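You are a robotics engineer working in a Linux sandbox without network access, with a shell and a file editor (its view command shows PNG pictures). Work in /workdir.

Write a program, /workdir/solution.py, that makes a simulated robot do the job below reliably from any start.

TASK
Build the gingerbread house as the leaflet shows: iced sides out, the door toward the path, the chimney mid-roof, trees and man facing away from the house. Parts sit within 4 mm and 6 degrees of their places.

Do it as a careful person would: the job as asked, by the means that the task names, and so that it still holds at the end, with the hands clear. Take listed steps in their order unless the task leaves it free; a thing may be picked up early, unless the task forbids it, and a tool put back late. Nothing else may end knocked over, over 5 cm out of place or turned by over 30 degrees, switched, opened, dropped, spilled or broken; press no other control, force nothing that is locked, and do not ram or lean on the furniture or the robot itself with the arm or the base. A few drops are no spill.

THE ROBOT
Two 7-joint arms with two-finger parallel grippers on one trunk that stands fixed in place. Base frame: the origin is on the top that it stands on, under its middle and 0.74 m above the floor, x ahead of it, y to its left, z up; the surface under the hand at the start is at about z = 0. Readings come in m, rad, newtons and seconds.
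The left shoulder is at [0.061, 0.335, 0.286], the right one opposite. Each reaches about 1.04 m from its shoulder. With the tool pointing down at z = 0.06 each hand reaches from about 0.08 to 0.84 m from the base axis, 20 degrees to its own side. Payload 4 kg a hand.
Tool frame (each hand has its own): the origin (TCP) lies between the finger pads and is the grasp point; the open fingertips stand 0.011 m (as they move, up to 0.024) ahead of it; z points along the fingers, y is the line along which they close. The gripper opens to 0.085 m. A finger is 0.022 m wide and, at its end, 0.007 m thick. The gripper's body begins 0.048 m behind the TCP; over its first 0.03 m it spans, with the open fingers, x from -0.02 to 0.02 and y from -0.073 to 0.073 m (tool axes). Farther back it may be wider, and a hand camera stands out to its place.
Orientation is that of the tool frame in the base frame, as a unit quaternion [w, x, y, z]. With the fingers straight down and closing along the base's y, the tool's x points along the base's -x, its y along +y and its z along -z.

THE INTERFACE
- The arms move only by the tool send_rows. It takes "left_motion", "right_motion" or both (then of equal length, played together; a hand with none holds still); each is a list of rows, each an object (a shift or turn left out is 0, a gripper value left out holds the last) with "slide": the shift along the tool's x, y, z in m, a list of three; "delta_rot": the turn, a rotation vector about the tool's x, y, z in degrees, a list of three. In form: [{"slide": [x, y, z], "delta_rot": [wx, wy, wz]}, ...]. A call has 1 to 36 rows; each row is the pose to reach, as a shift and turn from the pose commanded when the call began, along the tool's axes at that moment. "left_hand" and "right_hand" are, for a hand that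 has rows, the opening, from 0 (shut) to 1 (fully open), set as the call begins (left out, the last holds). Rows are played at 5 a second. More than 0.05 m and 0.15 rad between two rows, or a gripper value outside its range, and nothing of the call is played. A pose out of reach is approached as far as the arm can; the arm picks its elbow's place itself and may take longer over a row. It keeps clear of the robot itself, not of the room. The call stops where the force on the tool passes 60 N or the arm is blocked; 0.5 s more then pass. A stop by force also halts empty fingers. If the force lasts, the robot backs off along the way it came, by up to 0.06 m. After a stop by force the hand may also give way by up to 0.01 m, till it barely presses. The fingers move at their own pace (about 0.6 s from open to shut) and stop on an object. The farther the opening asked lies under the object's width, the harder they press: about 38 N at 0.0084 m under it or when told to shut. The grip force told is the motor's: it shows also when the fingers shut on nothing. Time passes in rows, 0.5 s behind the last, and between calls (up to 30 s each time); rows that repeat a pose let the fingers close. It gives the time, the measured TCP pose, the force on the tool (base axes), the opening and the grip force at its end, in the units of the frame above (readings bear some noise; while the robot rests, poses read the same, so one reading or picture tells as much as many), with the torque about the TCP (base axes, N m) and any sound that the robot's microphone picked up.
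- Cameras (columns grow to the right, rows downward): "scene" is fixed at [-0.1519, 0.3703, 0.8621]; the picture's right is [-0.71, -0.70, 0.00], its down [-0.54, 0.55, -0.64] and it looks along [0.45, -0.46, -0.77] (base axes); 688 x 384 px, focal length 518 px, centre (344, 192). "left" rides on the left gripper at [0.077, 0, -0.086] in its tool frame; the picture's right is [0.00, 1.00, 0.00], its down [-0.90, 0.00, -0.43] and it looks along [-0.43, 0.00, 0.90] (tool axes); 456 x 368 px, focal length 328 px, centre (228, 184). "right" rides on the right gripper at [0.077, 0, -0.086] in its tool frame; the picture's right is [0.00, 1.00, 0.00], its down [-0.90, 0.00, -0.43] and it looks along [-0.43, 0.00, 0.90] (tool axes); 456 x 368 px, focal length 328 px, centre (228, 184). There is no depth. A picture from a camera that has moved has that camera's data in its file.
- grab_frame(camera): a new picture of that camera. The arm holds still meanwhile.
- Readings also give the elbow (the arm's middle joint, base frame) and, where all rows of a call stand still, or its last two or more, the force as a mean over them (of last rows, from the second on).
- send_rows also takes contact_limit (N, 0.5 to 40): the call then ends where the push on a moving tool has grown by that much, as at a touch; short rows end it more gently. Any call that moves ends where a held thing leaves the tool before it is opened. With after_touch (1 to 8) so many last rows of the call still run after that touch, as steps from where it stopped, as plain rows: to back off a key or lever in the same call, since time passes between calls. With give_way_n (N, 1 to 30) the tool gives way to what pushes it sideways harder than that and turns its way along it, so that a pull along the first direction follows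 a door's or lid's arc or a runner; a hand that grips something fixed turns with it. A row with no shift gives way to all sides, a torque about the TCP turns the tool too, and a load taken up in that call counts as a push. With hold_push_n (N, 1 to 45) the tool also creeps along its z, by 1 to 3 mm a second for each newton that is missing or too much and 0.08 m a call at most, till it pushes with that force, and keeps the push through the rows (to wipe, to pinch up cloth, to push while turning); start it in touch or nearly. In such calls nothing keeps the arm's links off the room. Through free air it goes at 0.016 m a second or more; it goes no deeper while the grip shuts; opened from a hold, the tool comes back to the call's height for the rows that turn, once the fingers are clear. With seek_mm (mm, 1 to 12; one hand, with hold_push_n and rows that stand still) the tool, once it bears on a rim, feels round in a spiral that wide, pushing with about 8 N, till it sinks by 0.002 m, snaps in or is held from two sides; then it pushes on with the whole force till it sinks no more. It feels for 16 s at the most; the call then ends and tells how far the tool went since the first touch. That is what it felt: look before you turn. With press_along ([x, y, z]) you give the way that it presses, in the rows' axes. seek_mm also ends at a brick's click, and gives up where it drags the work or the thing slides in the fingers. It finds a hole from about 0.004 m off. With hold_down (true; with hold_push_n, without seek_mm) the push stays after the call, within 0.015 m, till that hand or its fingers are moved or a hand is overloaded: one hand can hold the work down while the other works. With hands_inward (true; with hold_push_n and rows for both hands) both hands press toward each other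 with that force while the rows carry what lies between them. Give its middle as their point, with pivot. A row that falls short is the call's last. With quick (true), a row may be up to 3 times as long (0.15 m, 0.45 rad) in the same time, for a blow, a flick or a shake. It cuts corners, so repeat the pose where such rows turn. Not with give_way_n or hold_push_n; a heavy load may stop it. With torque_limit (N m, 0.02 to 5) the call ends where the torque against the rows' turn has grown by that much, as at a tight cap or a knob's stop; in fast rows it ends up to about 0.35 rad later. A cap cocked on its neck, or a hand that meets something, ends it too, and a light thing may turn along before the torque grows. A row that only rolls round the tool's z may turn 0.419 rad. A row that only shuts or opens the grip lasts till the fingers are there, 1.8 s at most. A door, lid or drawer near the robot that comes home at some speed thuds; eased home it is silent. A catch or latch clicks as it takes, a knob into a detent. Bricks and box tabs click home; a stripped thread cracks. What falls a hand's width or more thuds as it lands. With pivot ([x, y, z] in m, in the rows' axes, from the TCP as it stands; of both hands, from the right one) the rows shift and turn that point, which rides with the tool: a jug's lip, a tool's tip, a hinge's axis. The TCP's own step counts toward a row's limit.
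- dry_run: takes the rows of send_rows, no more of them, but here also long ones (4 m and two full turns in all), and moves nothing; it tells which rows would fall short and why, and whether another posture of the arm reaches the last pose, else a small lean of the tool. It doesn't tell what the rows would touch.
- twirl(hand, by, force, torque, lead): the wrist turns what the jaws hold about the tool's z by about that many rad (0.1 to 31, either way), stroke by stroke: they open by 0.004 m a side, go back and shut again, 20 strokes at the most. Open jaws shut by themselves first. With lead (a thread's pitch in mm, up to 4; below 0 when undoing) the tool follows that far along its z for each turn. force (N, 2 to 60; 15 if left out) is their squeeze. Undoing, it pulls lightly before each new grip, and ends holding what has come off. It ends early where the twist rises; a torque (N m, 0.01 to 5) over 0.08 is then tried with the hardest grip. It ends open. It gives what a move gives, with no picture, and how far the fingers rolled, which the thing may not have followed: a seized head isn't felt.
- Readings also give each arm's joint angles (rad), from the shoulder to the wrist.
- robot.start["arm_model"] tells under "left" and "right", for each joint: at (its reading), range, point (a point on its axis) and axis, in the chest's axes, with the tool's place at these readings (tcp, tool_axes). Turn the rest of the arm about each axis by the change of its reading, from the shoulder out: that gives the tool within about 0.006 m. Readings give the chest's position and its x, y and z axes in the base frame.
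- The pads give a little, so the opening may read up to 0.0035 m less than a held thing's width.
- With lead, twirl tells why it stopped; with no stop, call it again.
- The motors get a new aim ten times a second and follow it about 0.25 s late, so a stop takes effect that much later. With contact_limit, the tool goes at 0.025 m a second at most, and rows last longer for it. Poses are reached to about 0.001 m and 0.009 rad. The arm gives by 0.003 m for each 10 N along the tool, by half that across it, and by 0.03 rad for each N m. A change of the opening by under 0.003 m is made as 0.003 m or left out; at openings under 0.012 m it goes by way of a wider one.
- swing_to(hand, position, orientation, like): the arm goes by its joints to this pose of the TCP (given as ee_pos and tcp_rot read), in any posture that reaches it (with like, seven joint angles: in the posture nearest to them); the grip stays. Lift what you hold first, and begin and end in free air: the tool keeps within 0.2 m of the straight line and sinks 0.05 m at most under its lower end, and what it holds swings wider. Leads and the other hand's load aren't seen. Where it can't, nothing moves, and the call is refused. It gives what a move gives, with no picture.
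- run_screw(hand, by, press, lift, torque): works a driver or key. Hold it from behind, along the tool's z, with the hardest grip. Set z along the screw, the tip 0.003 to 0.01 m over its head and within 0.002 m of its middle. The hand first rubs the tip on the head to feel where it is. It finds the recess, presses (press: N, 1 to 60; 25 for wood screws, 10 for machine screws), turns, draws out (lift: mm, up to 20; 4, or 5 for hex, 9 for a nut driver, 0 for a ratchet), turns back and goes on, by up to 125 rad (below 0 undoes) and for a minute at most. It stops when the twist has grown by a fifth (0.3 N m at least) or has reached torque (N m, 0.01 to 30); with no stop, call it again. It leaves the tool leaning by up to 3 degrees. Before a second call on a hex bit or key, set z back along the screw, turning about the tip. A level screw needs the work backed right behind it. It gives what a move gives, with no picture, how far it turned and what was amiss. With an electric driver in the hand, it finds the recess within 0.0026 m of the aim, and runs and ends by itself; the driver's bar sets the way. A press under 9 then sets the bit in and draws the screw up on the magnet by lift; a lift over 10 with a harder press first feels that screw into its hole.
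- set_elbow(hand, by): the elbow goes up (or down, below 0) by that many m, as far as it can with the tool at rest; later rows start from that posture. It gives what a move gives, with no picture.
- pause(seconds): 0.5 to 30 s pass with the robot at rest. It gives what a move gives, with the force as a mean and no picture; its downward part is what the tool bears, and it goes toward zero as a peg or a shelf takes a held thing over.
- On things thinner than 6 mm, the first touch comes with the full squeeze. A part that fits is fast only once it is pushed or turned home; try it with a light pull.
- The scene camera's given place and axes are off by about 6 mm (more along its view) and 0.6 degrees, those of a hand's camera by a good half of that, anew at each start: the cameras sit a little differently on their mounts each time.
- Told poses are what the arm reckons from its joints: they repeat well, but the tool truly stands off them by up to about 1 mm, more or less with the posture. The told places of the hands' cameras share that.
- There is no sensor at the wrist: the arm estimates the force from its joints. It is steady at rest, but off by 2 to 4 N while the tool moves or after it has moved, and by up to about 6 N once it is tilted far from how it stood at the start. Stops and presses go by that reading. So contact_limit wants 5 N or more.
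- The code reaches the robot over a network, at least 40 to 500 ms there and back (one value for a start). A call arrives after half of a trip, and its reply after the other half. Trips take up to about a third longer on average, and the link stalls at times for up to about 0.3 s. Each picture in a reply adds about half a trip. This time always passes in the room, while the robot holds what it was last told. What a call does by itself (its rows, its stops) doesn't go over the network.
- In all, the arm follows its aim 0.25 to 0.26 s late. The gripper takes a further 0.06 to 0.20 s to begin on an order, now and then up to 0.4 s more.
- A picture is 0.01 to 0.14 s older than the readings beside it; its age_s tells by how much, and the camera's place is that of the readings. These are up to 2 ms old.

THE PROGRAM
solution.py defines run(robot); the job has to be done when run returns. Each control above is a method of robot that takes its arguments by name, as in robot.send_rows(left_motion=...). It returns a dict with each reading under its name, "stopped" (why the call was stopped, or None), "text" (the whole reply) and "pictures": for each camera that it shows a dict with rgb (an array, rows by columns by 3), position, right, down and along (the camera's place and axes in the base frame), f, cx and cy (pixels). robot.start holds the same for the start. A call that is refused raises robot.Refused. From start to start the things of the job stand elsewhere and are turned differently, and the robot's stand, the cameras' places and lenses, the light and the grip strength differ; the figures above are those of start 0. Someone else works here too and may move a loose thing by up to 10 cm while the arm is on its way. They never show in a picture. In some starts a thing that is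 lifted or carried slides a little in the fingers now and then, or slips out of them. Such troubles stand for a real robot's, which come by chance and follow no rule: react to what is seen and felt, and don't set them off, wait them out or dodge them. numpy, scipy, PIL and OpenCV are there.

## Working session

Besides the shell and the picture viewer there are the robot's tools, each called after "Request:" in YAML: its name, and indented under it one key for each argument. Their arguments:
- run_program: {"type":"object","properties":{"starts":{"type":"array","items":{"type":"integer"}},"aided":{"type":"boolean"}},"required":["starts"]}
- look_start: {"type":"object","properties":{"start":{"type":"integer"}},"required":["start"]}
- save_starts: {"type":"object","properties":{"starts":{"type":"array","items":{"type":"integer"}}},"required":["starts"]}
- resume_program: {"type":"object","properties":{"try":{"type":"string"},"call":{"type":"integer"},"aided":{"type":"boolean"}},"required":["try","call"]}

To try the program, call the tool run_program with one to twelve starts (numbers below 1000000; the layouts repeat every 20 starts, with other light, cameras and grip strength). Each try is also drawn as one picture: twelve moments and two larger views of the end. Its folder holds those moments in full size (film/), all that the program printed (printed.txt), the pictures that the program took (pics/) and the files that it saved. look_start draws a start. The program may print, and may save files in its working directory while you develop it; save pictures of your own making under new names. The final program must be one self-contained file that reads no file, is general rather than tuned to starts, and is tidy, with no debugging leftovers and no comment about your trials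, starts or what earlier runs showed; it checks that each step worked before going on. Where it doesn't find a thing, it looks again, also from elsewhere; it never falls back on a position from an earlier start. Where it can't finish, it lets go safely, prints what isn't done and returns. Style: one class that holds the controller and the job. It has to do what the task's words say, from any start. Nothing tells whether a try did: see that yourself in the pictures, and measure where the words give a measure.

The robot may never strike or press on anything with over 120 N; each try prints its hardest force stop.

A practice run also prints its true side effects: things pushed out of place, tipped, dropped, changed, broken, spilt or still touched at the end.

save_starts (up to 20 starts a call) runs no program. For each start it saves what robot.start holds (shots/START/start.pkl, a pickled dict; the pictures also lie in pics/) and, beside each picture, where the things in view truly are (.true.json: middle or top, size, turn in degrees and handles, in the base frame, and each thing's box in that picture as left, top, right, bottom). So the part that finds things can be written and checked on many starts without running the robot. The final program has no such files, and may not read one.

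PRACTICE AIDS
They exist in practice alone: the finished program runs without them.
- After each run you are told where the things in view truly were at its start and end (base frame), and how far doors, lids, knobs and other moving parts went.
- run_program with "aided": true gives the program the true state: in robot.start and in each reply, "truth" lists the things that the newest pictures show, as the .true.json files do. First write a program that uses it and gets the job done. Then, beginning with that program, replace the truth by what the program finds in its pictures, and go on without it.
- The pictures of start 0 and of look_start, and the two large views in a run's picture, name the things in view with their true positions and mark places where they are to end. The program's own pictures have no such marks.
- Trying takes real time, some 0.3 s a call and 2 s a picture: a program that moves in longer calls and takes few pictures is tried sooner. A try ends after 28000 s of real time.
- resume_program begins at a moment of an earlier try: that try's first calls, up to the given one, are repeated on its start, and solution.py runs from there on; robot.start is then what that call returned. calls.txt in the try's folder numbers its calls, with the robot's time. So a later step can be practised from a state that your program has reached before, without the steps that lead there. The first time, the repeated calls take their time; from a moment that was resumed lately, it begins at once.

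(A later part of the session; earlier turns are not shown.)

```bash
cd /workdir && sed -n 1,440p src/f_job.py
```

```text
# ---------------------------------------------------------------- the job

RIDGE = shift(0, 30, 100)
SLOPE = turn(x=-50) @ shift(0, -3, -73.2)
# The leaflet's steps: the part, its pose on the cake board, how far it slides down into place and
# on how many of the first steps it rests.
STEPS = [("wall", SLOTS["wall"][0], 9, 0), ("wall", SLOTS["wall"][1], 9, 0),
         ("door gable", shift(y=-10), 63, 2), ("window gable", shift(y=70) @ turn(z=180), 63, 2),
         ("roof", RIDGE @ turn(z=90) @ SLOPE, 17, 4), ("roof", RIDGE @ turn(z=-90) @ SLOPE, 17, 4),
         ("chimney", shift(0, 30, 95.5), 12, 6),
         ("tree", SLOTS["tree"][0], 9, 0), ("tree", SLOTS["tree"][1], 9, 0), ("man", SLOTS["man"][0], 9, 0)]
FAMILIES = [("door gable", "window gable"), ("wall",), ("roof",), ("tree", "man"), ("chimney",)]
BOARD_TOP, CAKE_TOP = 12.0, 22.0
HOVER = 70.0
HAND_OVER = 6.0
AKIN = (25, 25, 30, 10, 10, 10)
WIGGLES = [(0, 0), (0, 0), (1.3, 0), (-1.3, 0), (0, 1.2), (0, -1.2)]
TRIES, SETBACKS = 7, 16


class Setback(Exception):
    """A step did not go as planned."""


class HouseBuilder:
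    def __init__(self, robot):
        self.robot = robot
        self.rng = np.random.default_rng(0)
        self.hands = [SimpleNamespace(name=name, arm=arm_of(robot.start, name), bias=np.zeros(3), mount=np.eye(4),
                                      tint=None, load=None, parked=False,
                                      park=shift(270, 500 * side, 300) @ turn(z=130 * side) @ DOWN)
                      for name, side in (("left", 1), ("right", -1))]
        self.steps = [SimpleNamespace(kind=kind, entry=entry, rests_on=rests_on, part=None, tries=0,
                                      poses=[pose, pose @ turn(z=180)] if kind == "chimney" else [pose])
                      for kind, pose, entry, rests_on in STEPS]
        self.parts = [SimpleNamespace(kind=step.kind, pose=None, last=None) for step in self.steps]
        self.cake = self.board = None
        self.doubts = []
        self.read(robot.start)

    # ------------------------------------------------------------ moving the hands

    def read(self, reply):
        for hand in self.hands:
            rotation = Rotation.from_quat(np.roll(reply[f"{hand.name}_tcp_rot"], -1)).as_matrix()
            hand.pose = frame(rotation, 1000 * np.array(reply[f"{hand.name}_ee_pos"]) + hand.bias)
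            hand.joints = np.array(reply[f"{hand.name}_joint angles"])
            hand.opening = 1000 * reply[f"{hand.name}_gripper_width"]
            hand.squeeze = reply[f"{hand.name}_gripper_force"]
            if hand.load:
                hand.load.part.pose = hand.pose @ hand.load.pose

    def other(self, hand):
        return self.hands[hand is self.hands[0]]

    def rows(self, hand, poses):
        steps = [offset(hand.pose, pose) for pose in poses]
        rows = [{"slide": (step[:3] / 1000).tolist(), "delta_rot": step[3:].tolist()} for step in steps]
        return {f"{hand.name}_motion": rows}

    def play(self, hand, poses, **options):
        """Sends the tool through the poses. Tells whether it got to the last one without a touch."""
        hand.parked = False
        for first in range(0, len(poses), 20):
            some = poses[first:first + 20]
            reply = self.robot.send_rows(**self.rows(hand, some + some[-1:]), **options)
            self.read(reply)
            stop = reply["stopped"] or ""
            if hand.load and "left the tool" in stop:
                raise self.dropped(hand)
            if stop and "contact_limit" in options:
                return False
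            if stop or norm(offset(hand.pose, some[-1])) > 6:
                raise Setback(f"the {hand.name} hand did not get where it was sent")
        return True

    def in_reach(self, hand, poses):
        """Whether the robot itself expects to get through these poses."""
        some = poses[::-(len(poses) // 36 + 1)][::-1]
        return "fall short" not in self.robot.dry_run(**self.rows(hand, some))["text"]

    def move(self, hand, pose, length=15.0, **options):
        return self.play(hand, between(hand.pose, pose, length), **options)

    def set_fingers(self, hand, opening):
        self.read(self.robot.send_rows(**self.rows(hand, [hand.pose] * 3), **{f"{hand.name}_hand": opening / 85}))

    def route(self, hand, target):
        """Poses that lead to the target the way that the joints like, over whatever stands between."""
        strain, joints = posture(hand.arm, target)
        if np.isinf(strain):
            raise Setback(f"the {hand.name} hand cannot reach where it should go")
        shares, now = np.linspace(0, 1, 25), unmirrored(hand.joints)
        path = forward(hand.arm, now + np.outer(shares, joints - now))[0]
        first, last = offset(path[0], hand.pose), offset(path[-1], target)
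        path = np.array([pose @ nudge(first + share * (last - first)) for pose, share in zip(path, shares)])
        path[:, 2, 3] = np.linspace(hand.pose[2, 3], target[2, 3], len(path))
        lifts = self.lifts(self.bulk(hand), path)
        needed = maximum_filter(np.where(lifts > 0, path[:, 2, 3] + lifts, 0), 9)
        path[:, 2, 3] = uniform_filter(np.maximum(path[:, 2, 3], needed), 5, mode="nearest")
        length, angle = (25, 5) if hand.load else (38, 6.5)
        return paced([hand.pose, *path, target], length, angle)

    def raise_elbow(self, hand):
        """Brings the elbow back up where turning the tool has swung it out."""
        strain, joints = posture(hand.arm, hand.pose)
        wanted, now = forward(hand.arm, np.array([joints, hand.joints]))[1][:, 3, 2]
        if np.isfinite(strain) and wanted > now + 25:
            with suppress(self.robot.Refused):
                self.read(self.robot.set_elbow(hand=hand.name, by=float(wanted - now) / 1000))

    def swing_to_park(self, hand):
        """Goes there by the joints, which puts the arm into its easiest posture."""
        orientation = np.roll(Rotation.from_matrix(hand.park[:3, :3]).as_quat(), 1)
        joints = posture(hand.arm, hand.park)[1]
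        with suppress(self.robot.Refused):
            self.read(self.robot.swing_to(hand=hand.name, position=(hand.park[:3, 3] / 1000).tolist(),
                                          orientation=orientation.tolist(), like=joints.tolist()))

    def travel(self, hand, target):
        """Takes the hand there in stages. An empty hand that gets stuck on the way rises and swings to its park."""
        poses, empty = self.route(hand, target), not hand.load
        try:
            for first in range(0, len(poses), 20):
                self.play(hand, poses[first:first + 20])
                self.raise_elbow(hand)
        except Setback:
            self.raise_elbow(hand)
            if empty:
                self.move(hand, shift(z=max(260 - hand.pose[2, 3], 0)) @ hand.pose)
                self.swing_to_park(hand)
            raise

    def park(self, hand):
        if not hand.parked:
            self.travel(hand, hand.park)
            if abs(hand.joints[2]) > 0.3:
                self.swing_to_park(hand)
            hand.parked = True

    # ------------------------------------------------------------ the room for the hands

    def ground(self, points, inset=0.0):
        """The height of the table or board under the points, if each board were that much smaller all round."""
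        heights = np.zeros(points.shape[:-1])
        for pose, half in ((self.board, (149, 329)), (self.cake, (99.5, 99.5))):
            if pose is not None:
                heights[(np.abs(moved(inv(pose), points)[..., :2]) + inset < half).all(axis=-1)] = pose[2, 3]
        return heights

    def floor(self, points):
        """The ground, with a slope behind the parts board that keeps the hands off the leaflet."""
        if self.board is None:
            return self.ground(points)
        return np.maximum(self.ground(points), ((moved(inv(self.board), points)[..., 0] - 158) / 0.45).clip(0, 270))

    def things(self, without=()):
        """Kind and pose of the boards and of the parts whose places are known."""
        parts = [(part.kind, part.pose) for part in self.parts if all(part is not skipped for skipped in without)]
        boards = [("table", self.board), ("board", self.board), ("cake", self.cake)]
        return [(kind, pose) for kind, pose in boards + parts if pose is not None]

    def obstacles(self, without=()):
        clouds = [moved(pose, shape_of(kind).cloud) for kind, pose in self.things(without)]
        cloud = np.concatenate([np.zeros((0, 3)), *clouds])
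        return cloud[cloud[:, 2] > self.ground(cloud) + 2]

    def sunk(self, points, inset=0.0):
        """How far the deepest of the points lies under the ground."""
        return (self.ground(points, inset) - points[:, 2]).max()

    def squared(self, kind, pose):
        """The nearest pose in which such a part rests squarely on the ground."""
        shape, up = shape_of(kind), pose[2, :3]
        tilt = Rotation.align_vectors(up, up * (np.abs(up) == np.abs(up).max()))[0]
        pose = pose @ shift(*shape.middle) @ frame(tilt.as_matrix()) @ shift(*-shape.middle)
        return shift(z=self.sunk(moved(pose, shape.corners))) @ pose

    def bulk(self, hand):
        """Points all over the hand and its load, in the tool frame."""
        points = hand_shape(round(hand.opening)).cloud
        return np.r_[points, moved(hand.load.pose, shape_of(hand.load.part.kind).cloud[::3])] if hand.load else points

    def lifts(self, points, poses, margin=30, without=()):
        """How much higher each pose has to be for these points to keep that margin from everything."""
        corner, cell = np.array([-200, -800]), 5
        grid = np.mgrid[corner[0]:1000:cell, corner[1]:800:cell, 0:1].squeeze(3).transpose(1, 2, 0).astype(float)
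        heights = self.floor(grid).clip(115 if margin and any(part.pose is None for part in self.parts) else 0)

        def cells(cloud):
            index = ((cloud[..., :2] - corner) / cell).round().astype(int).clip(0, np.array(heights.shape) - 1)
            return index[..., 0], index[..., 1]

        cloud = self.obstacles([*without, *(hand.load.part for hand in self.hands if hand.load)])
        np.maximum.at(heights, cells(cloud), cloud[:, 2])
        heights = cv2.dilate(heights, cv2.getStructuringElement(cv2.MORPH_ELLIPSE, (margin // 3 + 1,) * 2))
        clouds = np.array([moved(pose, points) for pose in poses])
        return (heights[cells(clouds)] + margin - clouds[..., 2]).max(axis=1)

    # ------------------------------------------------------------ looking

    def look(self, hand):
        picture = self.robot.grab_frame(camera=hand.name)["pictures"][hand.name]
        told = frame(true_rotation([picture[axis] for axis in ("right", "down", "along")]),
                     1000 * np.array(picture["position"]))
        tool = told @ inv(CAMERA)
        hand.bias, hand.pose = hand.bias + tool[:3, 3] - hand.pose[:3, 3], tool
        white = white_of(picture["rgb"])
        rgb = (picture["rgb"] / (white if hand.tint is None else hand.tint * white.mean())).astype(np.float32)
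        return SimpleNamespace(pose=told @ hand.mount, tool=tool, rgb=rgb, shares=colour_shares(rgb),
                               focal=picture["f"], centre=np.array([picture["cx"], picture["cy"]]) - 0.5,
                               tint=white / white.mean(),
                               hands=[(hand_shape(round(each.opening)), each.pose) for each in self.hands])

    def look_at(self, hand, point, distance, yaw, tilt=0.0):
        """A picture of the point from that far, or farther where things stand in the way; None if out of reach."""
        poses = [shift(*point) @ turn(z=yaw) @ turn(y=tilt) @ DOWN @ frame(CAMERA[:3, :3]) @ shift(z=-distance - more)
                 @ inv(CAMERA) for more in range(0, 120, 20)]
        for pose, lift in zip(poses, self.lifts(self.bulk(hand), poses)):
            if lift <= 0 and np.isfinite(posture(hand.arm, pose)[0]):
                self.travel(hand, pose)
                return self.look(hand)
        return None

    def looks(self, hand, aims):
        """Pictures with the open hand; the aims' yaws count toward the hand's own side."""
        self.park(self.other(hand))
        if hand.opening < 80:
            self.set_fingers(hand, 85)
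        views = [self.look_at(hand, point, distance, yaw * hand.arm.side, tilt) for point, distance, yaw, tilt in aims]
        return [view for view in views if view]

    def ring(self, hand):
        """Pictures of the cake board from three sides."""
        return self.looks(hand, [(self.cake[:3, 3] + (0, aside * hand.arm.side, 0), distance, yaw, 10)
                                 for aside, distance, yaw in ((-20, 300, 90), (50, 250, 180), (50, 250, 0))])

    def backdrops(self, views, things):
        """For each picture, a drawing of the hands and of these things."""
        drawings = []
        for view in views:
            drawings.append(blank(view.rgb.shape[:2]))
            for shape, pose in view.hands + [(shape_of(kind), pose) for kind, pose in things]:
                draw(drawings[-1], view, shape, pose)
        return drawings

    def evidence(self, views, things):
        backdrops = self.backdrops(views, things)
        return views, backdrops, [score_planes(view, backdrop) for view, backdrop in zip(views, backdrops)]

    # ------------------------------------------------------------ knowing where things are

    def find_board(self, views, kind, colour, top, things):
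        """The fit of the cake board or parts board, wherever it lies."""
        evidence = self.evidence(views, things)
        grid = np.mgrid[40:600:5, -450:450:5, 0:1].reshape(3, -1).T + (0, 0, top + 2)
        spots = likely_spots(*evidence, grid, colour)
        bottom = top + shape_of(kind).corners[:, 2].min()
        guesses = seek(*evidence, kind, colour, spots, lambda points: np.full(points.shape[:-1], bottom), self.rng)
        found = best_fit(*evidence, kind, guesses) if guesses else None
        return levelled(found.pose, top) if found and found.support > 0.38 else None

    def find_cake(self, hand):
        for y, yaw in ((0, 90), (180, 90), (-180, 90), (0, 10), (0, 170)):
            views = self.looks(hand, [((320, y * hand.arm.side, 20), 380, yaw, 0)])
            pose = self.find_board(views, "cake", PINK, CAKE_TOP, []) if views else None
            if pose is not None:
                return self.put_cake(pose)
        raise Setback("the cake board is not to be seen")

    def put_cake(self, pose):
        """Notes where the cake board lies, and with it all that stands on it."""
        for step in self.steps:
            if step.part:
                step.part.pose = pose @ inv(self.cake) @ step.part.pose
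        self.cake = pose

    def calibrate(self, hand, views):
        """Finds how the camera truly sits on its mount, from pictures of the cake board. Tells whether it could."""
        backdrops, fits = self.backdrops(views, [(step.kind, step.part.pose) for step in self.steps if step.part]), []
        mount_spread = np.array((4, 4, 4, 0.5, 0.5, 0.5)) * (1 if hand.tint is None else 0.05)
        for x, y, carried in product((0, -6, 6), (0, -6, 6), (1, 0)):
            guess = shift(*views[0].pose[:2, :2] @ (x, y) * carried) @ self.cake
            fits.append(fit(views, backdrops, shape_of("cake"), guess, (8, 8, 0.3, 0.05, 0.05, 3), (12, 8, 5, 3, 2),
                            (x, y, 0, 0, 0, 0), mount_spread))
            if fits[-1].support > 0.76:
                break
        found = max(fits, key=lambda found: found.support)
        if found.support < (0.55 if hand.tint is None else 0.45):
            return False
        self.put_cake(levelled(found.pose, CAKE_TOP))
        if hand.tint is None:
            hand.mount, hand.tint = found.mount, np.median([view.tint for view in views], axis=0)
            for view in views:
                view.pose = view.pose @ found.mount
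        return True

    def circle_cake(self, hand):
        """Pictures from around the cake board, which is looked for if it isn't where it was."""
        for attempt in range(3):
            if attempt or self.cake is None:
                self.find_cake(hand)
            views = self.ring(hand)
            if views and self.calibrate(hand, views):
                return views
        raise Setback("the cake board is not to be made out")

    def track_cake(self, views, step):
        """Measures the cake board anew, together with the parts that the step rests on."""
        under = self.steps[:step.rests_on]
        shape = make_shape(shape_of("cake").faces
                           + [face for each in under for face in placed(each.poses[0], shape_of(each.kind).faces)])
        things = [thing for thing in self.things([each.part for each in under]) if thing[0] != "cake"]
        backdrops = self.backdrops(views, things)
        found = max((fit(views, backdrops, shape, self.cake, (3, 3, 0.5, 0.1, 0.1, 2), reaches)
                     for reaches in ((4, 3, 2), (10, 6, 4, 2))), key=lambda found: found.support)
        if found.support < 0.55:
            raise Setback("the cake board or the house is not as it was")
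        self.put_cake(levelled(found.pose, CAKE_TOP))

    def refit(self, part, views, spread):
        planes = [score_planes(view) for view in views]
        return rated_fit(views, self.backdrops(views, self.things([part])), planes, part.kind, part.pose, spread)

    def miss(self, step, pose):
        """How far a part at that pose is from the step's place; up to 1 counts as there."""
        middle = shift(*shape_of(step.kind).middle)
        errors = [offset(self.cake @ goal @ middle, pose @ middle) for goal in step.poses]
        return min(max(norm(error[:3]) / 3.3, norm(error[3:]) / 5) for error in errors)

    def tick_off(self):
        for step in self.steps:
            step.part = next((part for part in self.parts if part.kind == step.kind and part.pose is not None
                              and self.miss(step, part.pose) <= 1), None)

    def covered(self, step):
        """Whether a part stands in its place on top of this step's."""
        return any(later.part and any(step is each for each in self.steps[:later.rests_on]) for later in self.steps)

    def confirm_parts(self, views):
        """Measures the known parts anew, from the top of the house down, and forgets those that are gone."""
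        standing = [step.part for step in self.steps[::-1] if step.part]
        for part in standing + [part for part in self.parts if all(part is not each for each in standing)]:
            if part.pose is None or any(step.part is part and self.covered(step) for step in self.steps):
                continue
            found = self.refit(part, views, (4, 4, 4, 4, 4, 4))
            if found.length > 12:
                part.last, part.pose = part.pose, found.pose if found.sure else None
                self.tick_off()

    def unexplained(self, evidence):
        """Points in the room at which the pictures show gingerbread that no known part explains."""
        grid = np.mgrid[20:600:5, -450:450:5, 3:165:6].reshape(3, -1).T.astype(float)
        return likely_spots(*evidence, grid[grid[:, 2] > self.floor(grid)], BROWN)

    def usual_places(self, part):
        """Where the part was last seen, the racks, and in or beside its places on the cake board."""
        racks = [self.board @ shift(x, y) @ turn(z=yaw) for x, y, _, _ in RACKS for yaw in (-90, 90)]
        goals = [self.cake @ shift(y=y) @ step.poses[0] for step, y in product(self.steps, range(-48, 49, 8))
                 if step.kind == part.kind and not step.part]
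        return np.array(racks + goals + ([] if part.last is None else [part.last]))

    def search_parts(self, views):
        """Looks for the missing parts in their usual places, then in whatever gingerbread is left unexplained."""
        in_vain = {family: [] for family in FAMILIES}
        for attempt, family, part in product(range(4), FAMILIES, self.parts):
            if part.pose is not None or part.kind not in family:
                continue
            evidence = self.evidence(views, self.things())
            if attempt:
                spots = self.unexplained(evidence)
                for middle in in_vain[family]:
                    spots = spots[norm(spots - middle, axis=1) > 25]
                guesses = seek(*evidence, part.kind, BROWN, spots, partial(self.ground, inset=5), self.rng)
            else:
                guesses = self.usual_places(part)
                gains = agreement(*evidence, shape_of(part.kind), guesses)[0]
                guesses = [guesses[i] for i in np.argsort(-gains)[:2] if gains[i] > 0]
            if not guesses:
                continue
            missing = {each.kind: each for each in self.parts if each.pose is None and each.kind in family}
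            best = max((best_fit(*evidence, kind, guesses) for kind in missing),
                       key=lambda found: (found.sure, found.merit))
            if best.sure and best.length > 50 and self.sunk(moved(best.pose, shape_of(best.kind).corners), 5) < 6:
                missing[best.kind].kind, part.kind, part.pose = part.kind, best.kind, best.pose
            elif attempt > 1:
                in_vain[family].append(moved(guesses[0], shape_of(part.kind).middle))

    def tell_apart(self, views, parts):
        """With all the others drawn in, settles which way round each part is, and which of its family."""
        for family in FAMILIES:
            members = [part for part in parts if part.kind in family and part.pose is not None]
            fits = []
            for part in members:
                evidence = self.evidence(views, self.things([part]))
                fits.append({kind: best_fit(*evidence, kind, [part.pose]) for kind in family})
            best = max(permutations(part.kind for part in members),
                       key=lambda kinds: sum(found[kind].merit for found, kind in zip(fits, kinds)))
            for part, found, kind in zip(members, fits, best):
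                part.kind, part.pose = kind, found[kind].pose if found[kind].sure else None

    def take_stock(self, views):
        self.confirm_parts(views)
        missing = [part for part in self.parts if part.pose is None]
        self.search_parts(views)
        self.tell_apart(views, missing)
        self.tick_off()
        for part in self.parts:
            if part.pose is not None and abs(part.pose[2, 2]) < 0.1:
                resting, middle = self.squared(part.kind, part.pose), shift(*shape_of(part.kind).middle)
                if norm(offset(part.pose @ middle, resting @ middle)) < 5:
                    part.pose = resting
        return all(part.pose is not None for part in self.parts)

    def survey(self):
        """Finds the boards and all parts; while one is missing, from more places."""
        views = []
        hands = sorted(self.hands, key=lambda hand: hand.parked)
        for hand in hands:
            y = hand.arm.side
            views += self.circle_cake(hand)
            views += self.looks(hand, [((320, 220 * y, 20), 380, 25, 0), ((320, 200 * y, 20), 380, 90, 0),
                                       ((370, 270 * y, 20), 380, 150, 0)])
        for _ in range(3):
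            if self.board is None:
                self.board = self.find_board(views, "board", SLATE, BOARD_TOP, self.things())
        if self.board is None:
            raise Setback("the parts board is not to be seen")
        if self.board[0, 0] < 0:
            self.board = self.board @ turn(z=180)
        for hand in hands[::-1]:
            if self.take_stock(views):
                return
            y = hand.arm.side
            views += self.looks(hand, [((200, 300 * y, 10), 300, 100, 0), ((160, 60 * y, 10), 300, 170, 0),
                                       ((470, 60 * y, 10), 320, 10, 0), ((470, 330 * y, 10), 320, 30, 0),
                                       (self.cake[:3, 3], 280, 270, 0)])
        self.take_stock(views)

    # ------------------------------------------------------------ choosing hand and grasp
```

```bash
cd /workdir && sed -n 440,871p src/f_job.py
```

```text
    # ------------------------------------------------------------ choosing hand and grasp

    def effort(self, hand, grasp, tool, cloud, least_gap=1.5):
        """What it costs to have the tool there with that grasp: infinite without room or reach."""
        corners = moved(tool, hand_shape(round(grasp.width)).corners)
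        if tool[2, 2] > -0.4 or (corners[:, 2] - self.floor(corners)).min() < 0.5:
            return np.inf
        gap = min(*(hand_gap(shift(z=up) @ tool, grasp.width, cloud) for up in (0, 7, 14, 21)),
                  *(hand_gap(tool @ shift(z=-back), grasp.opening, cloud) for back in (0, 25, HOVER)))
        if gap < least_gap:
            return np.inf
        strain = max(posture(hand.arm, pose)[0] for pose in (tool, shift(z=40) @ tool @ shift(z=-HOVER)))
        from_other_arm = norm((moved(tool, (0, 0, -WRIST)) - self.other(hand).arm.points[1])[:2])
        return strain + max(6 - gap, 0) ** 2 / 10 + max(200 - from_other_arm, 0) ** 2 / 900

    def doubt(self, hand, tool):
        """What speaks against gripping there: that it was tried before, or is out of reach."""
        return sum(weight for who, pose, weight in self.doubts if who is hand and norm(offset(pose, tool) / AKIN) < 1)

    def best_goal(self, hand, grasp, step, cloud, least_gap=1.5):
        """The cost and the pose of the easiest way round to set the part in."""
        costs = [self.effort(hand, grasp, self.cake @ goal @ grasp.pose, cloud, least_gap) for goal in step.poses]
        return min(costs), step.poses[np.argmin(costs)]

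    def best_way(self, step, part):
        """The hand and grasp that bring this part to its place, if need be by way of the other hand."""
        cloud, picks = self.obstacles([part]), []
        best = SimpleNamespace(cost=np.inf, step=step, part=part, aside=None)
        for grasp, hand in product(grasps_on(part), self.hands):
            if grasp.cost > best.cost:
                break
            tool = part.pose @ grasp.pose
            cost = grasp.cost + self.effort(hand, grasp, tool, cloud) + self.doubt(hand, tool)
            cost += 0.1 * hand.parked + 0.5 * (part.pose[1, 3] * hand.arm.side < 0)
            if cost < best.cost:
                picks.append((cost, hand, grasp))
                cost += self.best_goal(hand, grasp, step, cloud)[0]
            if cost < best.cost:
                best = altered(best, cost=cost, hand=hand, grasp=grasp, two_hands=False)
        for cost, hand, grasp in sorted(picks, key=lambda pick: pick[0])[:8]:
            if cost + HAND_OVER < best.cost:
                cost += HAND_OVER + self.meeting(hand, grasp, grasp.pose, part, step)[0]
                if cost < best.cost:
                    best = altered(best, cost=cost, hand=hand, grasp=grasp, two_hands=True)
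        return best

    def slides(self, part):
        """The straight ways that the part is free to slide, the shortest first: each as its axes and its steps."""
        shape, cloud, pose = shape_of(part.kind), self.obstacles([part]), part.pose
        core = KDTree(shape.skin - 2.5 * shape.skin_normals)
        for length, angle in product((15, 30, 45, 60, 90, 130), range(0, 360, 30)):
            axes = shift(*moved(pose, shape.middle)[:2]) @ turn(z=heading(pose) + angle)
            shifts = [shift(*axes[:3, 0] * done) for done in range(0, length + 1, 5)]
            lifts = self.lifts(core.data[::5], [each @ pose for each in shifts], 0, [part])
            overlaps = [(core.query(moved(inv(each @ pose), cloud), distance_upper_bound=2)[0] < 2).sum()
                        for each in shifts]
            off_board = self.ground(axes[:3, 3]) and not self.ground(moved(axes, (length, 0, 0)), 10)
            if lifts.max() <= max(lifts[0], 0) + 4 and max(overlaps) <= overlaps[0] + 3 and not off_board:
                yield axes, shifts

    def best_fist(self, part, axes, shifts):
        """The cost, hand and grasp of the easiest way to slide the part so with shut fingers."""
        cloud, best = self.obstacles([part]), (np.inf, None, None)
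        for fist, hand in product(fists_for(part, axes), self.hands):
            tool = part.pose @ fist.pose
            cost = fist.cost + self.doubt(hand, tool)
            for each in shifts[::3]:
                if cost < best[0]:
                    cost = max(cost, fist.cost + self.doubt(hand, tool) + self.effort(hand, fist, each @ tool, cloud))
            if cost < best[0]:
                best = (cost, hand, fist)
        return best

    def way_to_free(self, step, part):
        """A push after which a part that cannot be gripped now can be."""
        pose = part.pose
        for axes, shifts in self.slides(part):
            cost, hand, fist = self.best_fist(part, axes, shifts)
            if cost < 20:
                part.pose = shifts[-1] @ pose
                way, part.pose = self.best_way(step, part), pose
                if np.isfinite(way.cost):
                    return altered(way, hand=hand, grasp=fist, aside=shifts[-1])
        return None

    def way_to_clear(self, step, part):
        """The way to lift a part off and lay it down where the parts board is emptiest, or None."""
        others = np.concatenate([moved(pose, shape_of(kind).cloud) for kind, pose in self.things([part])[2:]])
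        spots = moved(self.board, list(product(range(-60, 61, 30), range(-240, 241, 30), [0])))[:, :2]
        spot = spots[KDTree(others[:, :2]).query(spots)[0].argmax()]
        aside, cloud = shift(*spot - moved(part.pose, shape_of(part.kind).middle)[:2]), self.obstacles([part])
        ways = []
        for grasp, hand in product(grasps_on(part), self.hands):
            tool = part.pose @ grasp.pose
            cost = sum(self.effort(hand, grasp, pose, cloud) for pose in (tool, shift(z=20) @ aside @ tool))
            if np.isfinite(cost):
                ways.append(SimpleNamespace(cost=cost + grasp.cost + self.doubt(hand, tool), step=step, part=part,
                                            hand=hand, grasp=grasp, aside=aside))
        return min(ways, key=lambda way: way.cost, default=None)

    def blockers(self, step):
        """The parts, not yet due themselves, that have fallen onto the step's place or onto its parts."""
        poses = [self.cake @ step.poses[0]] + [part.pose for part in self.free_parts(step)]
        room = KDTree(np.concatenate([moved(pose, shape_of(step.kind).cloud) for pose in poses]))
        due = {each.kind for each in self.steps if self.due(each)}
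        return [part for later in self.steps if later.kind not in due for part in self.free_parts(later)
                if self.strays(part) and room.query(moved(part.pose, shape_of(part.kind).cloud))[0].min() < 3]

    def plan(self, step):
        """The best way to do the step that leaves a good way to do its twin, or None. Strays go first."""
        for part in self.blockers(step):
            if way := self.way_to_clear(step, part):
                return way
        parts = self.free_parts(step)
        twins = [each for each in self.steps if each.kind == step.kind and each is not step and not each.part]
        ways = [self.best_way(step, part) for part in parts]
        for way in ways:
            way.cost += sum(min(self.best_way(twin, part).cost, 40) for twin, part in product(twins, parts)
                            if part is not way.part)
        for way in sorted(ways, key=lambda way: (not self.strays(way.part), way.cost)):
            way = way if np.isfinite(way.cost) else self.way_to_free(step, way.part)
            if way:
                return way
        return None

    def free_parts(self, step):
        return [part for part in self.parts if part.kind == step.kind and part.pose is not None
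                and all(each.part is not part for each in self.steps)]

    def strays(self, part):
        """Whether the part lies over the cake board, where it is in the way."""
        corners = moved(inv(self.cake) @ part.pose, shape_of(part.kind).corners)
        return bool((np.abs(corners[:, :2]).max(axis=1) < 95).any())

    def meeting(self, giver, first, held, part, step):
        """Cost, grasp and the part's pose for handing it over; held is the giver's tool in the part's frame."""
        taker, cloud, open_hand = self.other(giver), self.obstacles([part]), hand_shape(85).cloud
        fingers = np.concatenate([moved(held @ shift(z=-back), hand_shape(round(first.opening)).edge_points)
                                  for back in (0, 15)])
        best = (np.inf, None, None)
        for grasp in grasps_of(step.kind):
            if grasp.cost + 2 > best[0]:
                break
            gap = min(hand_gap(grasp.pose @ shift(z=-back), grasp.opening, fingers) for back in (0, 25))
            if gap <= 4:
                continue
            cost = grasp.cost + max(12 - gap, 0) / 3 + self.best_goal(taker, grasp, step, cloud)[0]
            if cost + 2 >= best[0]:
                continue
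            across = unit(grasp.pose[:3, 2] - held[:3, 2]) * giver.arm.side
            up = -grasp.pose[:3, 2] - held[:3, 2] + 0.1 * held[:3, 0]
            up = unit(up - across * (up @ across))
            upright = frame(np.array([np.cross(across, up), across, up])) @ shift(*-shape_of(step.kind).middle)
            points = np.r_[moved(held, open_hand), moved(grasp.pose, open_hand), shape_of(step.kind).corners]
            pitches = range(0, 360, 45) if grasp.pose[:3, 2] @ held[:3, 2] < -0.9 else (-25, 0, 25)
            poses = [shift(x, y, 100) @ turn(y=pitch) @ upright
                     for x, y, pitch in product((290, 370), (-150, 150), pitches)]
            for pose, lift in zip(poses, self.lifts(points, poses)):
                pose = shift(z=lift + 1) @ pose
                strain = sum(max(posture(hand.arm, pose @ tool @ shift(z=-back))[0] for back in (0, 120))
                             for hand, tool in ((giver, held), (taker, grasp.pose)))
                if cost + strain + pose[2, 3] / 100 < best[0]:
                    best = (cost + strain + pose[2, 3] / 100, grasp, pose)
        return best

    # ------------------------------------------------------------ handling parts

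    def dropped(self, hand):
        load, hand.load = hand.load, None
        load.part.last, load.part.pose = load.source, None
        return Setback(f"the {load.part.kind} slipped out of the {hand.name} hand")

    def withdraw(self, hand, distance=HOVER):
        """Opens the fingers and draws them back along themselves."""
        hand.load = None
        self.set_fingers(hand, hand.grasp.opening)
        clear = hand.pose @ shift(z=-30)
        self.play(hand, between(hand.pose, clear, 8) + between(clear, hand.pose @ shift(z=-distance), 20))

    def close_up(self, hand, part):
        """Measures a part from close by; where the picture allows it, as resting squarely on the ground."""
        views, before = [self.look(hand)], part.pose
        found = self.refit(part, views, (3, 3, 2, 2, 2, 3))
        if not found.sure:
            if self.other(hand).load and found.length < 30:
                part.pose = before
                return
            raise Setback(f"the {part.kind} is not where it was")
        part.pose = self.squared(part.kind, found.pose)
        upright = np.abs(part.pose[2, :3]) > 0.5
        resting = self.refit(part, views, np.r_[np.where(upright, 0.4, 3), np.where(upright, 3, 0.2)])
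        at_rest = (norm(offset(found.pose, resting.pose)) < 8 and resting.support > found.support - 0.04
                   and norm((before - resting.pose)[2, :3]) < 0.055)
        part.pose = resting.pose if at_rest else found.pose

    def approach(self, hand, part, grasp, distance=HOVER):
        """Opens the fingers for the grasp, starting from shut, and brings them that far before the part."""
        hand.grasp = grasp
        self.set_fingers(hand, 0)
        self.set_fingers(hand, grasp.opening)
        self.travel(hand, part.pose @ grasp.pose @ shift(z=-distance))

    def shove(self, hand, part, push):
        """From the hand's place above: sets the shut fingers down behind the part or on it, and slides it along."""
        way, on_top = unit(push[:3, 3]), hand.grasp.hold == "top"
        if self.move(hand, part.pose @ hand.grasp.pose @ shift(z=8 * on_top), 4, contact_limit=7) != on_top:
            start = shift(z=-1.5 * on_top) @ hand.pose
            self.play(hand, between(start, shift(*8 * way) @ push @ start, 3), contact_limit=14 if on_top else 6)
            self.move(hand, shift(*-4 * way) @ hand.pose)
        self.withdraw(hand)
        part.last, part.pose = push @ part.pose, None

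    def grip(self, hand, part):
        """From the hand's place before the part: looks at it once more, closes in and grips it lightly."""
        grasp = hand.grasp
        for _ in range(3):
            self.close_up(hand, part)
            source, tool = part.pose, part.pose @ grasp.pose
            if norm(offset(hand.pose, tool @ shift(z=-HOVER))) < 5:
                break
            self.move(hand, tool @ shift(z=-HOVER))
        near = tool @ shift(z=10 - HOVER)
        self.play(hand, between(hand.pose, near, 5) + between(near, tool, 5), contact_limit=7)
        for tighter in (0, 0.9, 1.8, 2.7) if norm(offset(hand.pose, tool)[:3]) < 4 else ():
            self.set_fingers(hand, grasp.shut - tighter)
            if hand.squeeze > (4.3 if grasp.hold == "edge" else 2):
                hold = nudge(offset(hand.pose, tool) * (1, 0, 1, 0, 1, 0)) @ inv(grasp.pose)
                hand.load = SimpleNamespace(part=part, source=source, first=hold, pose=hold, rim=None)
                if grasp.hold == "face":
                    hand.load.rim = note_rim(*self.behind_load(hand, self.look(hand)), hold)
                return
            self.set_fingers(hand, grasp.opening)
        self.withdraw(hand)
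        raise Setback(f"the {hand.name} hand got no hold on the {part.kind}")

    def behind_load(self, hand, view):
        return view, self.backdrops([view], self.things([hand.load.part]))[0], hand.load.part.kind

    def measure_load(self, hand, view, pressed=False):
        """Finds how the part sits in the fingers."""
        load, grasp, seen = hand.load, hand.grasp, self.behind_load(hand, view)
        squeeze = (min(hand.opening / grasp.width, 1) - 1.01, 0.25 / grasp.width)
        if load.rim:
            slips, spread = (find_slip(*seen, load.rim, pressed), load.rim.slip), (0.1, 0.5, 0.1, 0.7, 0.1, 0.7)
            found, as_before = (fit_held(*seen, slipped(slip[None]) @ load.first, spread, squeeze) for slip in slips)
            if found.support < as_before.support - 0.04:
                found = as_before
            else:
                load.rim.slip = slips[0]
        else:
            found = fit_held(*seen, [load.first], (1, 0.7, 1, 1.5, 1.5, 1.5), squeeze)
            if found.support < 0.7:
                spread = (3, 1, 3, 1.5, 1.5, 1.5) if grasp.hold == "body" else (4, 1, 4, 6, 6, 6)
                shifted = fit_held(*seen, [load.first, *likely_holds(*seen, grasp)], spread, squeeze)
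                if shifted.support > found.support + 0.1:
                    found, load.first = shifted, inv(view.tool) @ shifted.pose
        if found.support < (0.25 if load.rim else 0.4):
            raise Setback(f"the {load.part.kind} sits badly in the hand") if hand.squeeze > 1 else self.dropped(hand)
        load.pose, load.part.pose = inv(view.tool) @ found.pose, found.pose

    def pick(self, hand, part):
        self.grip(hand, part)
        self.move(hand, shift(z=20) @ hand.pose, 6)
        self.move(hand, shift(z=max(self.lifts(self.bulk(hand), [hand.pose])[0], 10)) @ hand.pose, 25)
        self.measure_load(hand, self.look(hand))

    def hand_over(self, giver, step):
        taker, part = self.other(giver), giver.load.part
        cost, grasp, pose = self.meeting(giver, giver.grasp, inv(giver.load.pose), part, step)
        if np.isinf(cost):
            raise Setback(f"the {part.kind} cannot be handed over")
        self.travel(giver, pose @ inv(giver.load.pose))
        self.measure_load(giver, self.look(giver))
        self.approach(taker, part, grasp, 120)
        self.move(taker, part.pose @ grasp.pose @ shift(z=-HOVER))
        self.grip(taker, part)
        self.withdraw(giver, 120)
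        self.park(giver)
        self.measure_load(taker, self.look(taker))

    def place_for(self, hand, step):
        """The load's pose on the cake board, given how it now sits in the fingers."""
        grasp = altered(hand.grasp, pose=inv(hand.load.pose))
        cost, pose = self.best_goal(hand, grasp, step, self.obstacles([hand.load.part]), 0)
        if np.isinf(cost):
            raise Setback(f"the {step.kind} has moved in the fingers so that it cannot be set in")
        return pose @ shift(z=1.3 if step.kind == "roof" else 0)

    def tool_over(self, hand, place, height):
        return shift(z=height) @ self.cake @ place @ inv(hand.load.pose)

    def line_up(self, hand, step, place):
        """Brings the load close over its place, measuring both anew on the way down."""
        for height, allowed in ((step.entry + 40, 4), (step.entry + 6, 1.5)):
            for _ in range(3):
                if norm(offset(hand.pose, self.tool_over(hand, place, height))) > 2:
                    self.move(hand, self.tool_over(hand, place, height), 10)
                view = self.look(hand)
                self.measure_load(hand, view)
                self.track_cake([view], step)
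                goal, pose = self.cake @ place, hand.load.part.pose
                if norm(np.r_[(goal - pose)[:2, 3], offset(pose, goal)[3:]]) < allowed:
                    break
                self.place_for(hand, step)

    def seat(self, hand, step, place):
        """Lowers the load till it is home; where it catches, again a little to the side. Tells whether it is home."""
        load, height, tilt, aside = hand.load, step.entry + 3, 0.0, np.zeros(2)
        for wiggle, allowed in zip(WIGGLES, np.linspace(0.75, 1.4, len(WIGGLES))):
            aside = aside + (1.2 * np.sign(tilt), 0) if abs(tilt) > 1.5 else np.array(wiggle)
            depth = 4 + load.rim.slip[1].clip(0, 4) if load.rim and step.kind != "roof" else 1.5
            top, near, home = (self.tool_over(hand, place @ shift(*aside), z) for z in (height, min(height, 9), -depth))
            self.move(hand, top, 3)
            self.play(hand, between(top, near, 3) + between(near, home, 1.5), contact_limit=6)
            self.measure_load(hand, self.look(hand), pressed=True)
            height, tilt = (load.part.pose - self.cake @ place)[2, 3], offset(self.cake @ place, load.part.pose)[4]
            load.part.pose = shift(z=max(-height, 0)) @ load.part.pose  # nothing can sink below its seat
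            if self.miss(step, load.part.pose) < allowed:
                return True
            height += 3
        self.move(hand, shift(z=max(step.entry + 15 - height, 5)) @ hand.pose, 5)
        return False

    def set_in(self, hand, step):
        """Lines the load up over its place, lowers it till it is seated and lets go."""
        place = self.place_for(hand, step)
        self.travel(hand, self.tool_over(hand, place, step.entry + 40))
        for _ in range(2):
            self.line_up(hand, step, place)
            if self.seat(hand, step, place):
                return self.withdraw(hand)
        raise Setback(f"the {step.kind} does not go into its place")

    def check(self, hand, part, step):
        """Measures a part that was just set in, from where the hand is and from its side."""
        views = [self.look(hand)]
        middle = moved(part.pose, shape_of(part.kind).middle)
        outward = -part.pose[:3, 1]
        yaw = np.degrees(np.arctan2(-outward[1], -outward[0]))
        side = self.look_at(hand, middle, 200, yaw) or self.look_at(hand, middle, 200, yaw + 180)
        views += [side] if side else []
        self.track_cake(views, step)
        found = self.refit(part, views, (3, 3, 3, 3, 3, 3))
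        part.pose = found.pose
        if not found.sure or self.miss(step, part.pose) > 1:
            raise Setback(f"the {part.kind} is not in its place")
        self.tick_off()

    def carry_out(self, way):
        hand, part, step = way.hand, way.part, way.step
        step.tries += 1
        self.doubts.append((hand, part.pose @ way.grasp.pose, step.tries))
        self.approach(hand, part, way.grasp)
        if not way.grasp.width:
            self.shove(hand, part, way.aside)
            raise Setback(f"the {part.kind} had to be pushed to where it can be gripped")
        self.pick(hand, part)
        if way.aside is not None:
            hand.load.source = way.aside @ hand.load.source
            raise Setback(f"the {part.kind} was in the way and is laid aside")
        if way.two_hands:
            self.hand_over(hand, step)
            hand = self.other(hand)
        self.set_in(hand, step)
        self.check(hand, part, step)

    def put_back(self, hand):
        """Lowers the load where it was taken till it touches, and lets go."""
        self.park(self.other(hand))
        tool = hand.load.source @ inv(hand.load.pose)
        self.travel(hand, shift(z=max(self.lifts(self.bulk(hand), [tool])[0], 0)) @ tool)
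        self.move(hand, shift(z=self.sunk(moved(hand.pose, self.bulk(hand))) - 2) @ hand.pose, 3, contact_limit=6)
        self.withdraw(hand)

    # ------------------------------------------------------------ the whole job

    def due(self, step):
        return (not step.part and step.tries < TRIES and self.free_parts(step) and not self.covered(step)
                and all(each.part for each in self.steps[:step.rests_on]))

    def next_way(self):
        """The way to do the first step that can be done now, with the hand that isn't needed parked."""
        for step in filter(self.due, self.steps):
            while way := self.plan(step):
                hand, tool = way.hand, way.part.pose @ way.grasp.pose
                self.park(self.other(hand))
                poses = self.route(hand, tool @ shift(z=-HOVER)) + [tool, shift(z=40) @ tool]
                if self.doubt(hand, tool) >= 20 or self.in_reach(hand, poses):
                    return way
                self.doubts.append((hand, tool, 20))
        return None

    def build(self):
        known = inspected = False
        setbacks = 0
        while setbacks < SETBACKS:
            try:
                for hand in self.hands:
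                    if hand.load:
                        self.put_back(hand)
                if not known:
                    self.survey()
                way = self.next_way()
                if way:
                    inspected = False
                    self.carry_out(way)
                    known = all(step.part for step in takewhile(lambda step: step is not way.step, self.steps))
                elif inspected:
                    break
                else:
                    inspected = True
                    self.confirm_parts(self.circle_cake(min(self.hands, key=lambda hand: hand.parked)))
                    known = all(step.part for step in self.steps)
            except (Setback, self.robot.Refused) as reason:
                print(f"Looking again: {reason}.")
                setbacks, known = setbacks + 1, False
        self.finish()

    def finish(self):
        for hand in self.hands:
            try:
                if hand.load:
                    self.put_back(hand)
                self.park(hand)
            except (Setback, self.robot.Refused) as reason:
                print(f"The {hand.name} hand stays where it is: {reason}.")
        undone = [step.kind for step in self.steps if not step.part]
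        print(f"Not in place: {', '.join(undone)}." if undone else "The gingerbread house is built.")


def run(robot):
    HouseBuilder(robot).build()
```

```bash
cd /workdir && cat dev/raw.py; cat dev/tail.py; ls runs/044_start247/pics/*.png | sed 's|.*/||' | cat -n | sed -n '1,12p;128,175p'; cat py; cat build.sh
```

```text
from dev.rp import *
class Raw:
    """pictures of a clean run"""
    def __init__(s,name):
        s.fs=sorted([f for f in glob.glob(f'/workdir/runs/{name}/pics/*.png')],key=lambda f:int(f.split('/')[-1].split('_')[0]))
        start=pickle.load(open('/workdir/shots/0/start.pkl','rb')); s.pic=None
        s.b=HouseBuilder(SimpleNamespace(start=start,grab_frame=lambda camera:{'pictures':{camera:s.pic}}))
        for h in s.b.hands: h.pose=h.park
    def look(s,i,opening=85):
        f=s.fs[i]; s.pic=json.load(open(f[:-3]+'json')); s.pic['rgb']=np.array(Image.open(f).convert('RGB'))
        h=s.b.hands['right' in f]; h.opening=opening; o=s.b.other(h); o.pose=o.park
        return s.b.look(h)
import cv2,numpy as np,glob,sys
fs=sorted(glob.glob(f'/workdir/runs/{sys.argv[1]}/pics/*.png'),key=lambda f:int(f.split('/')[-1].split('_')[0]))
a,b=int(sys.argv[2]),int(sys.argv[3]); sc=float(sys.argv[4]); n=int(sys.argv[5])
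pick=fs[a:b or None]; print(len(fs),len(pick))
ims=[cv2.putText(cv2.resize(cv2.imread(f),None,fx=sc,fy=sc,interpolation=cv2.INTER_AREA),f'{fs.index(f)} '+f.split('/')[-1][:-4],(3,14),0,.5,(0,255,255),1) for f in pick]
while len(ims)%n: ims.append(ims[0]*0)
cv2.imwrite('/workdir/view/a.png',np.vstack([np.hstack(ims[i:i+n]) for i in range(0,len(ims),n)]))
     1	000_left.png
     2	000_right.png
     3	000_scene.png
     4	005_left.png
     5	008_left.png
     6	010_left.png
     7	015_left.png
     8	018_left.png
     9	020_left.png
    10	023_left.png
    11	028_right.png
    12	030_right.png
   128	444_left.png
   129	447_left.png
   130	450_left.png
   131	452_left.png
   132	457_left.png
   133	461_left.png
   134	464_left.png
   135	466_left.png
   136	468_left.png
   137	470_left.png
   138	472_left.png
   139	475_left.png
   140	478_left.png
   141	480_left.png
   142	483_left.png
   143	485_left.png
   144	488_left.png
   145	491_left.png
   146	493_left.png
   147	495_left.png
   148	499_right.png
   149	501_right.png
   150	505_right.png
   151	507_right.png
   152	509_right.png
   153	511_right.png
   154	514_right.png
   155	516_right.png
   156	519_right.png
   157	521_right.png
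   158	523_right.png
   159	526_right.png
   160	528_right.png
   161	530_right.png
   162	532_right.png
   163	535_left.png
   164	537_left.png
   165	542_left.png
   166	544_left.png
   167	546_left.png
   168	548_left.png
#!/bin/sh
cd /workdir && PYTHONPATH=/workdir:$PYTHONPATH python "$@"
#!/bin/sh
# build.sh [dev [extra]]
cd /workdir
python - "$@" <<'P'
import glob,sys
s='\n\n'.join(open(f).read().rstrip('\n')+'\n' for f in sorted(glob.glob('src/*.py')))
if len(sys.argv)>1: s+=open('dev/wrap.py').read()+''.join(open(f).read() for f in sys.argv[2:])
open('solution.py','w').write(s)
P
python -m py_compile solution.py
```

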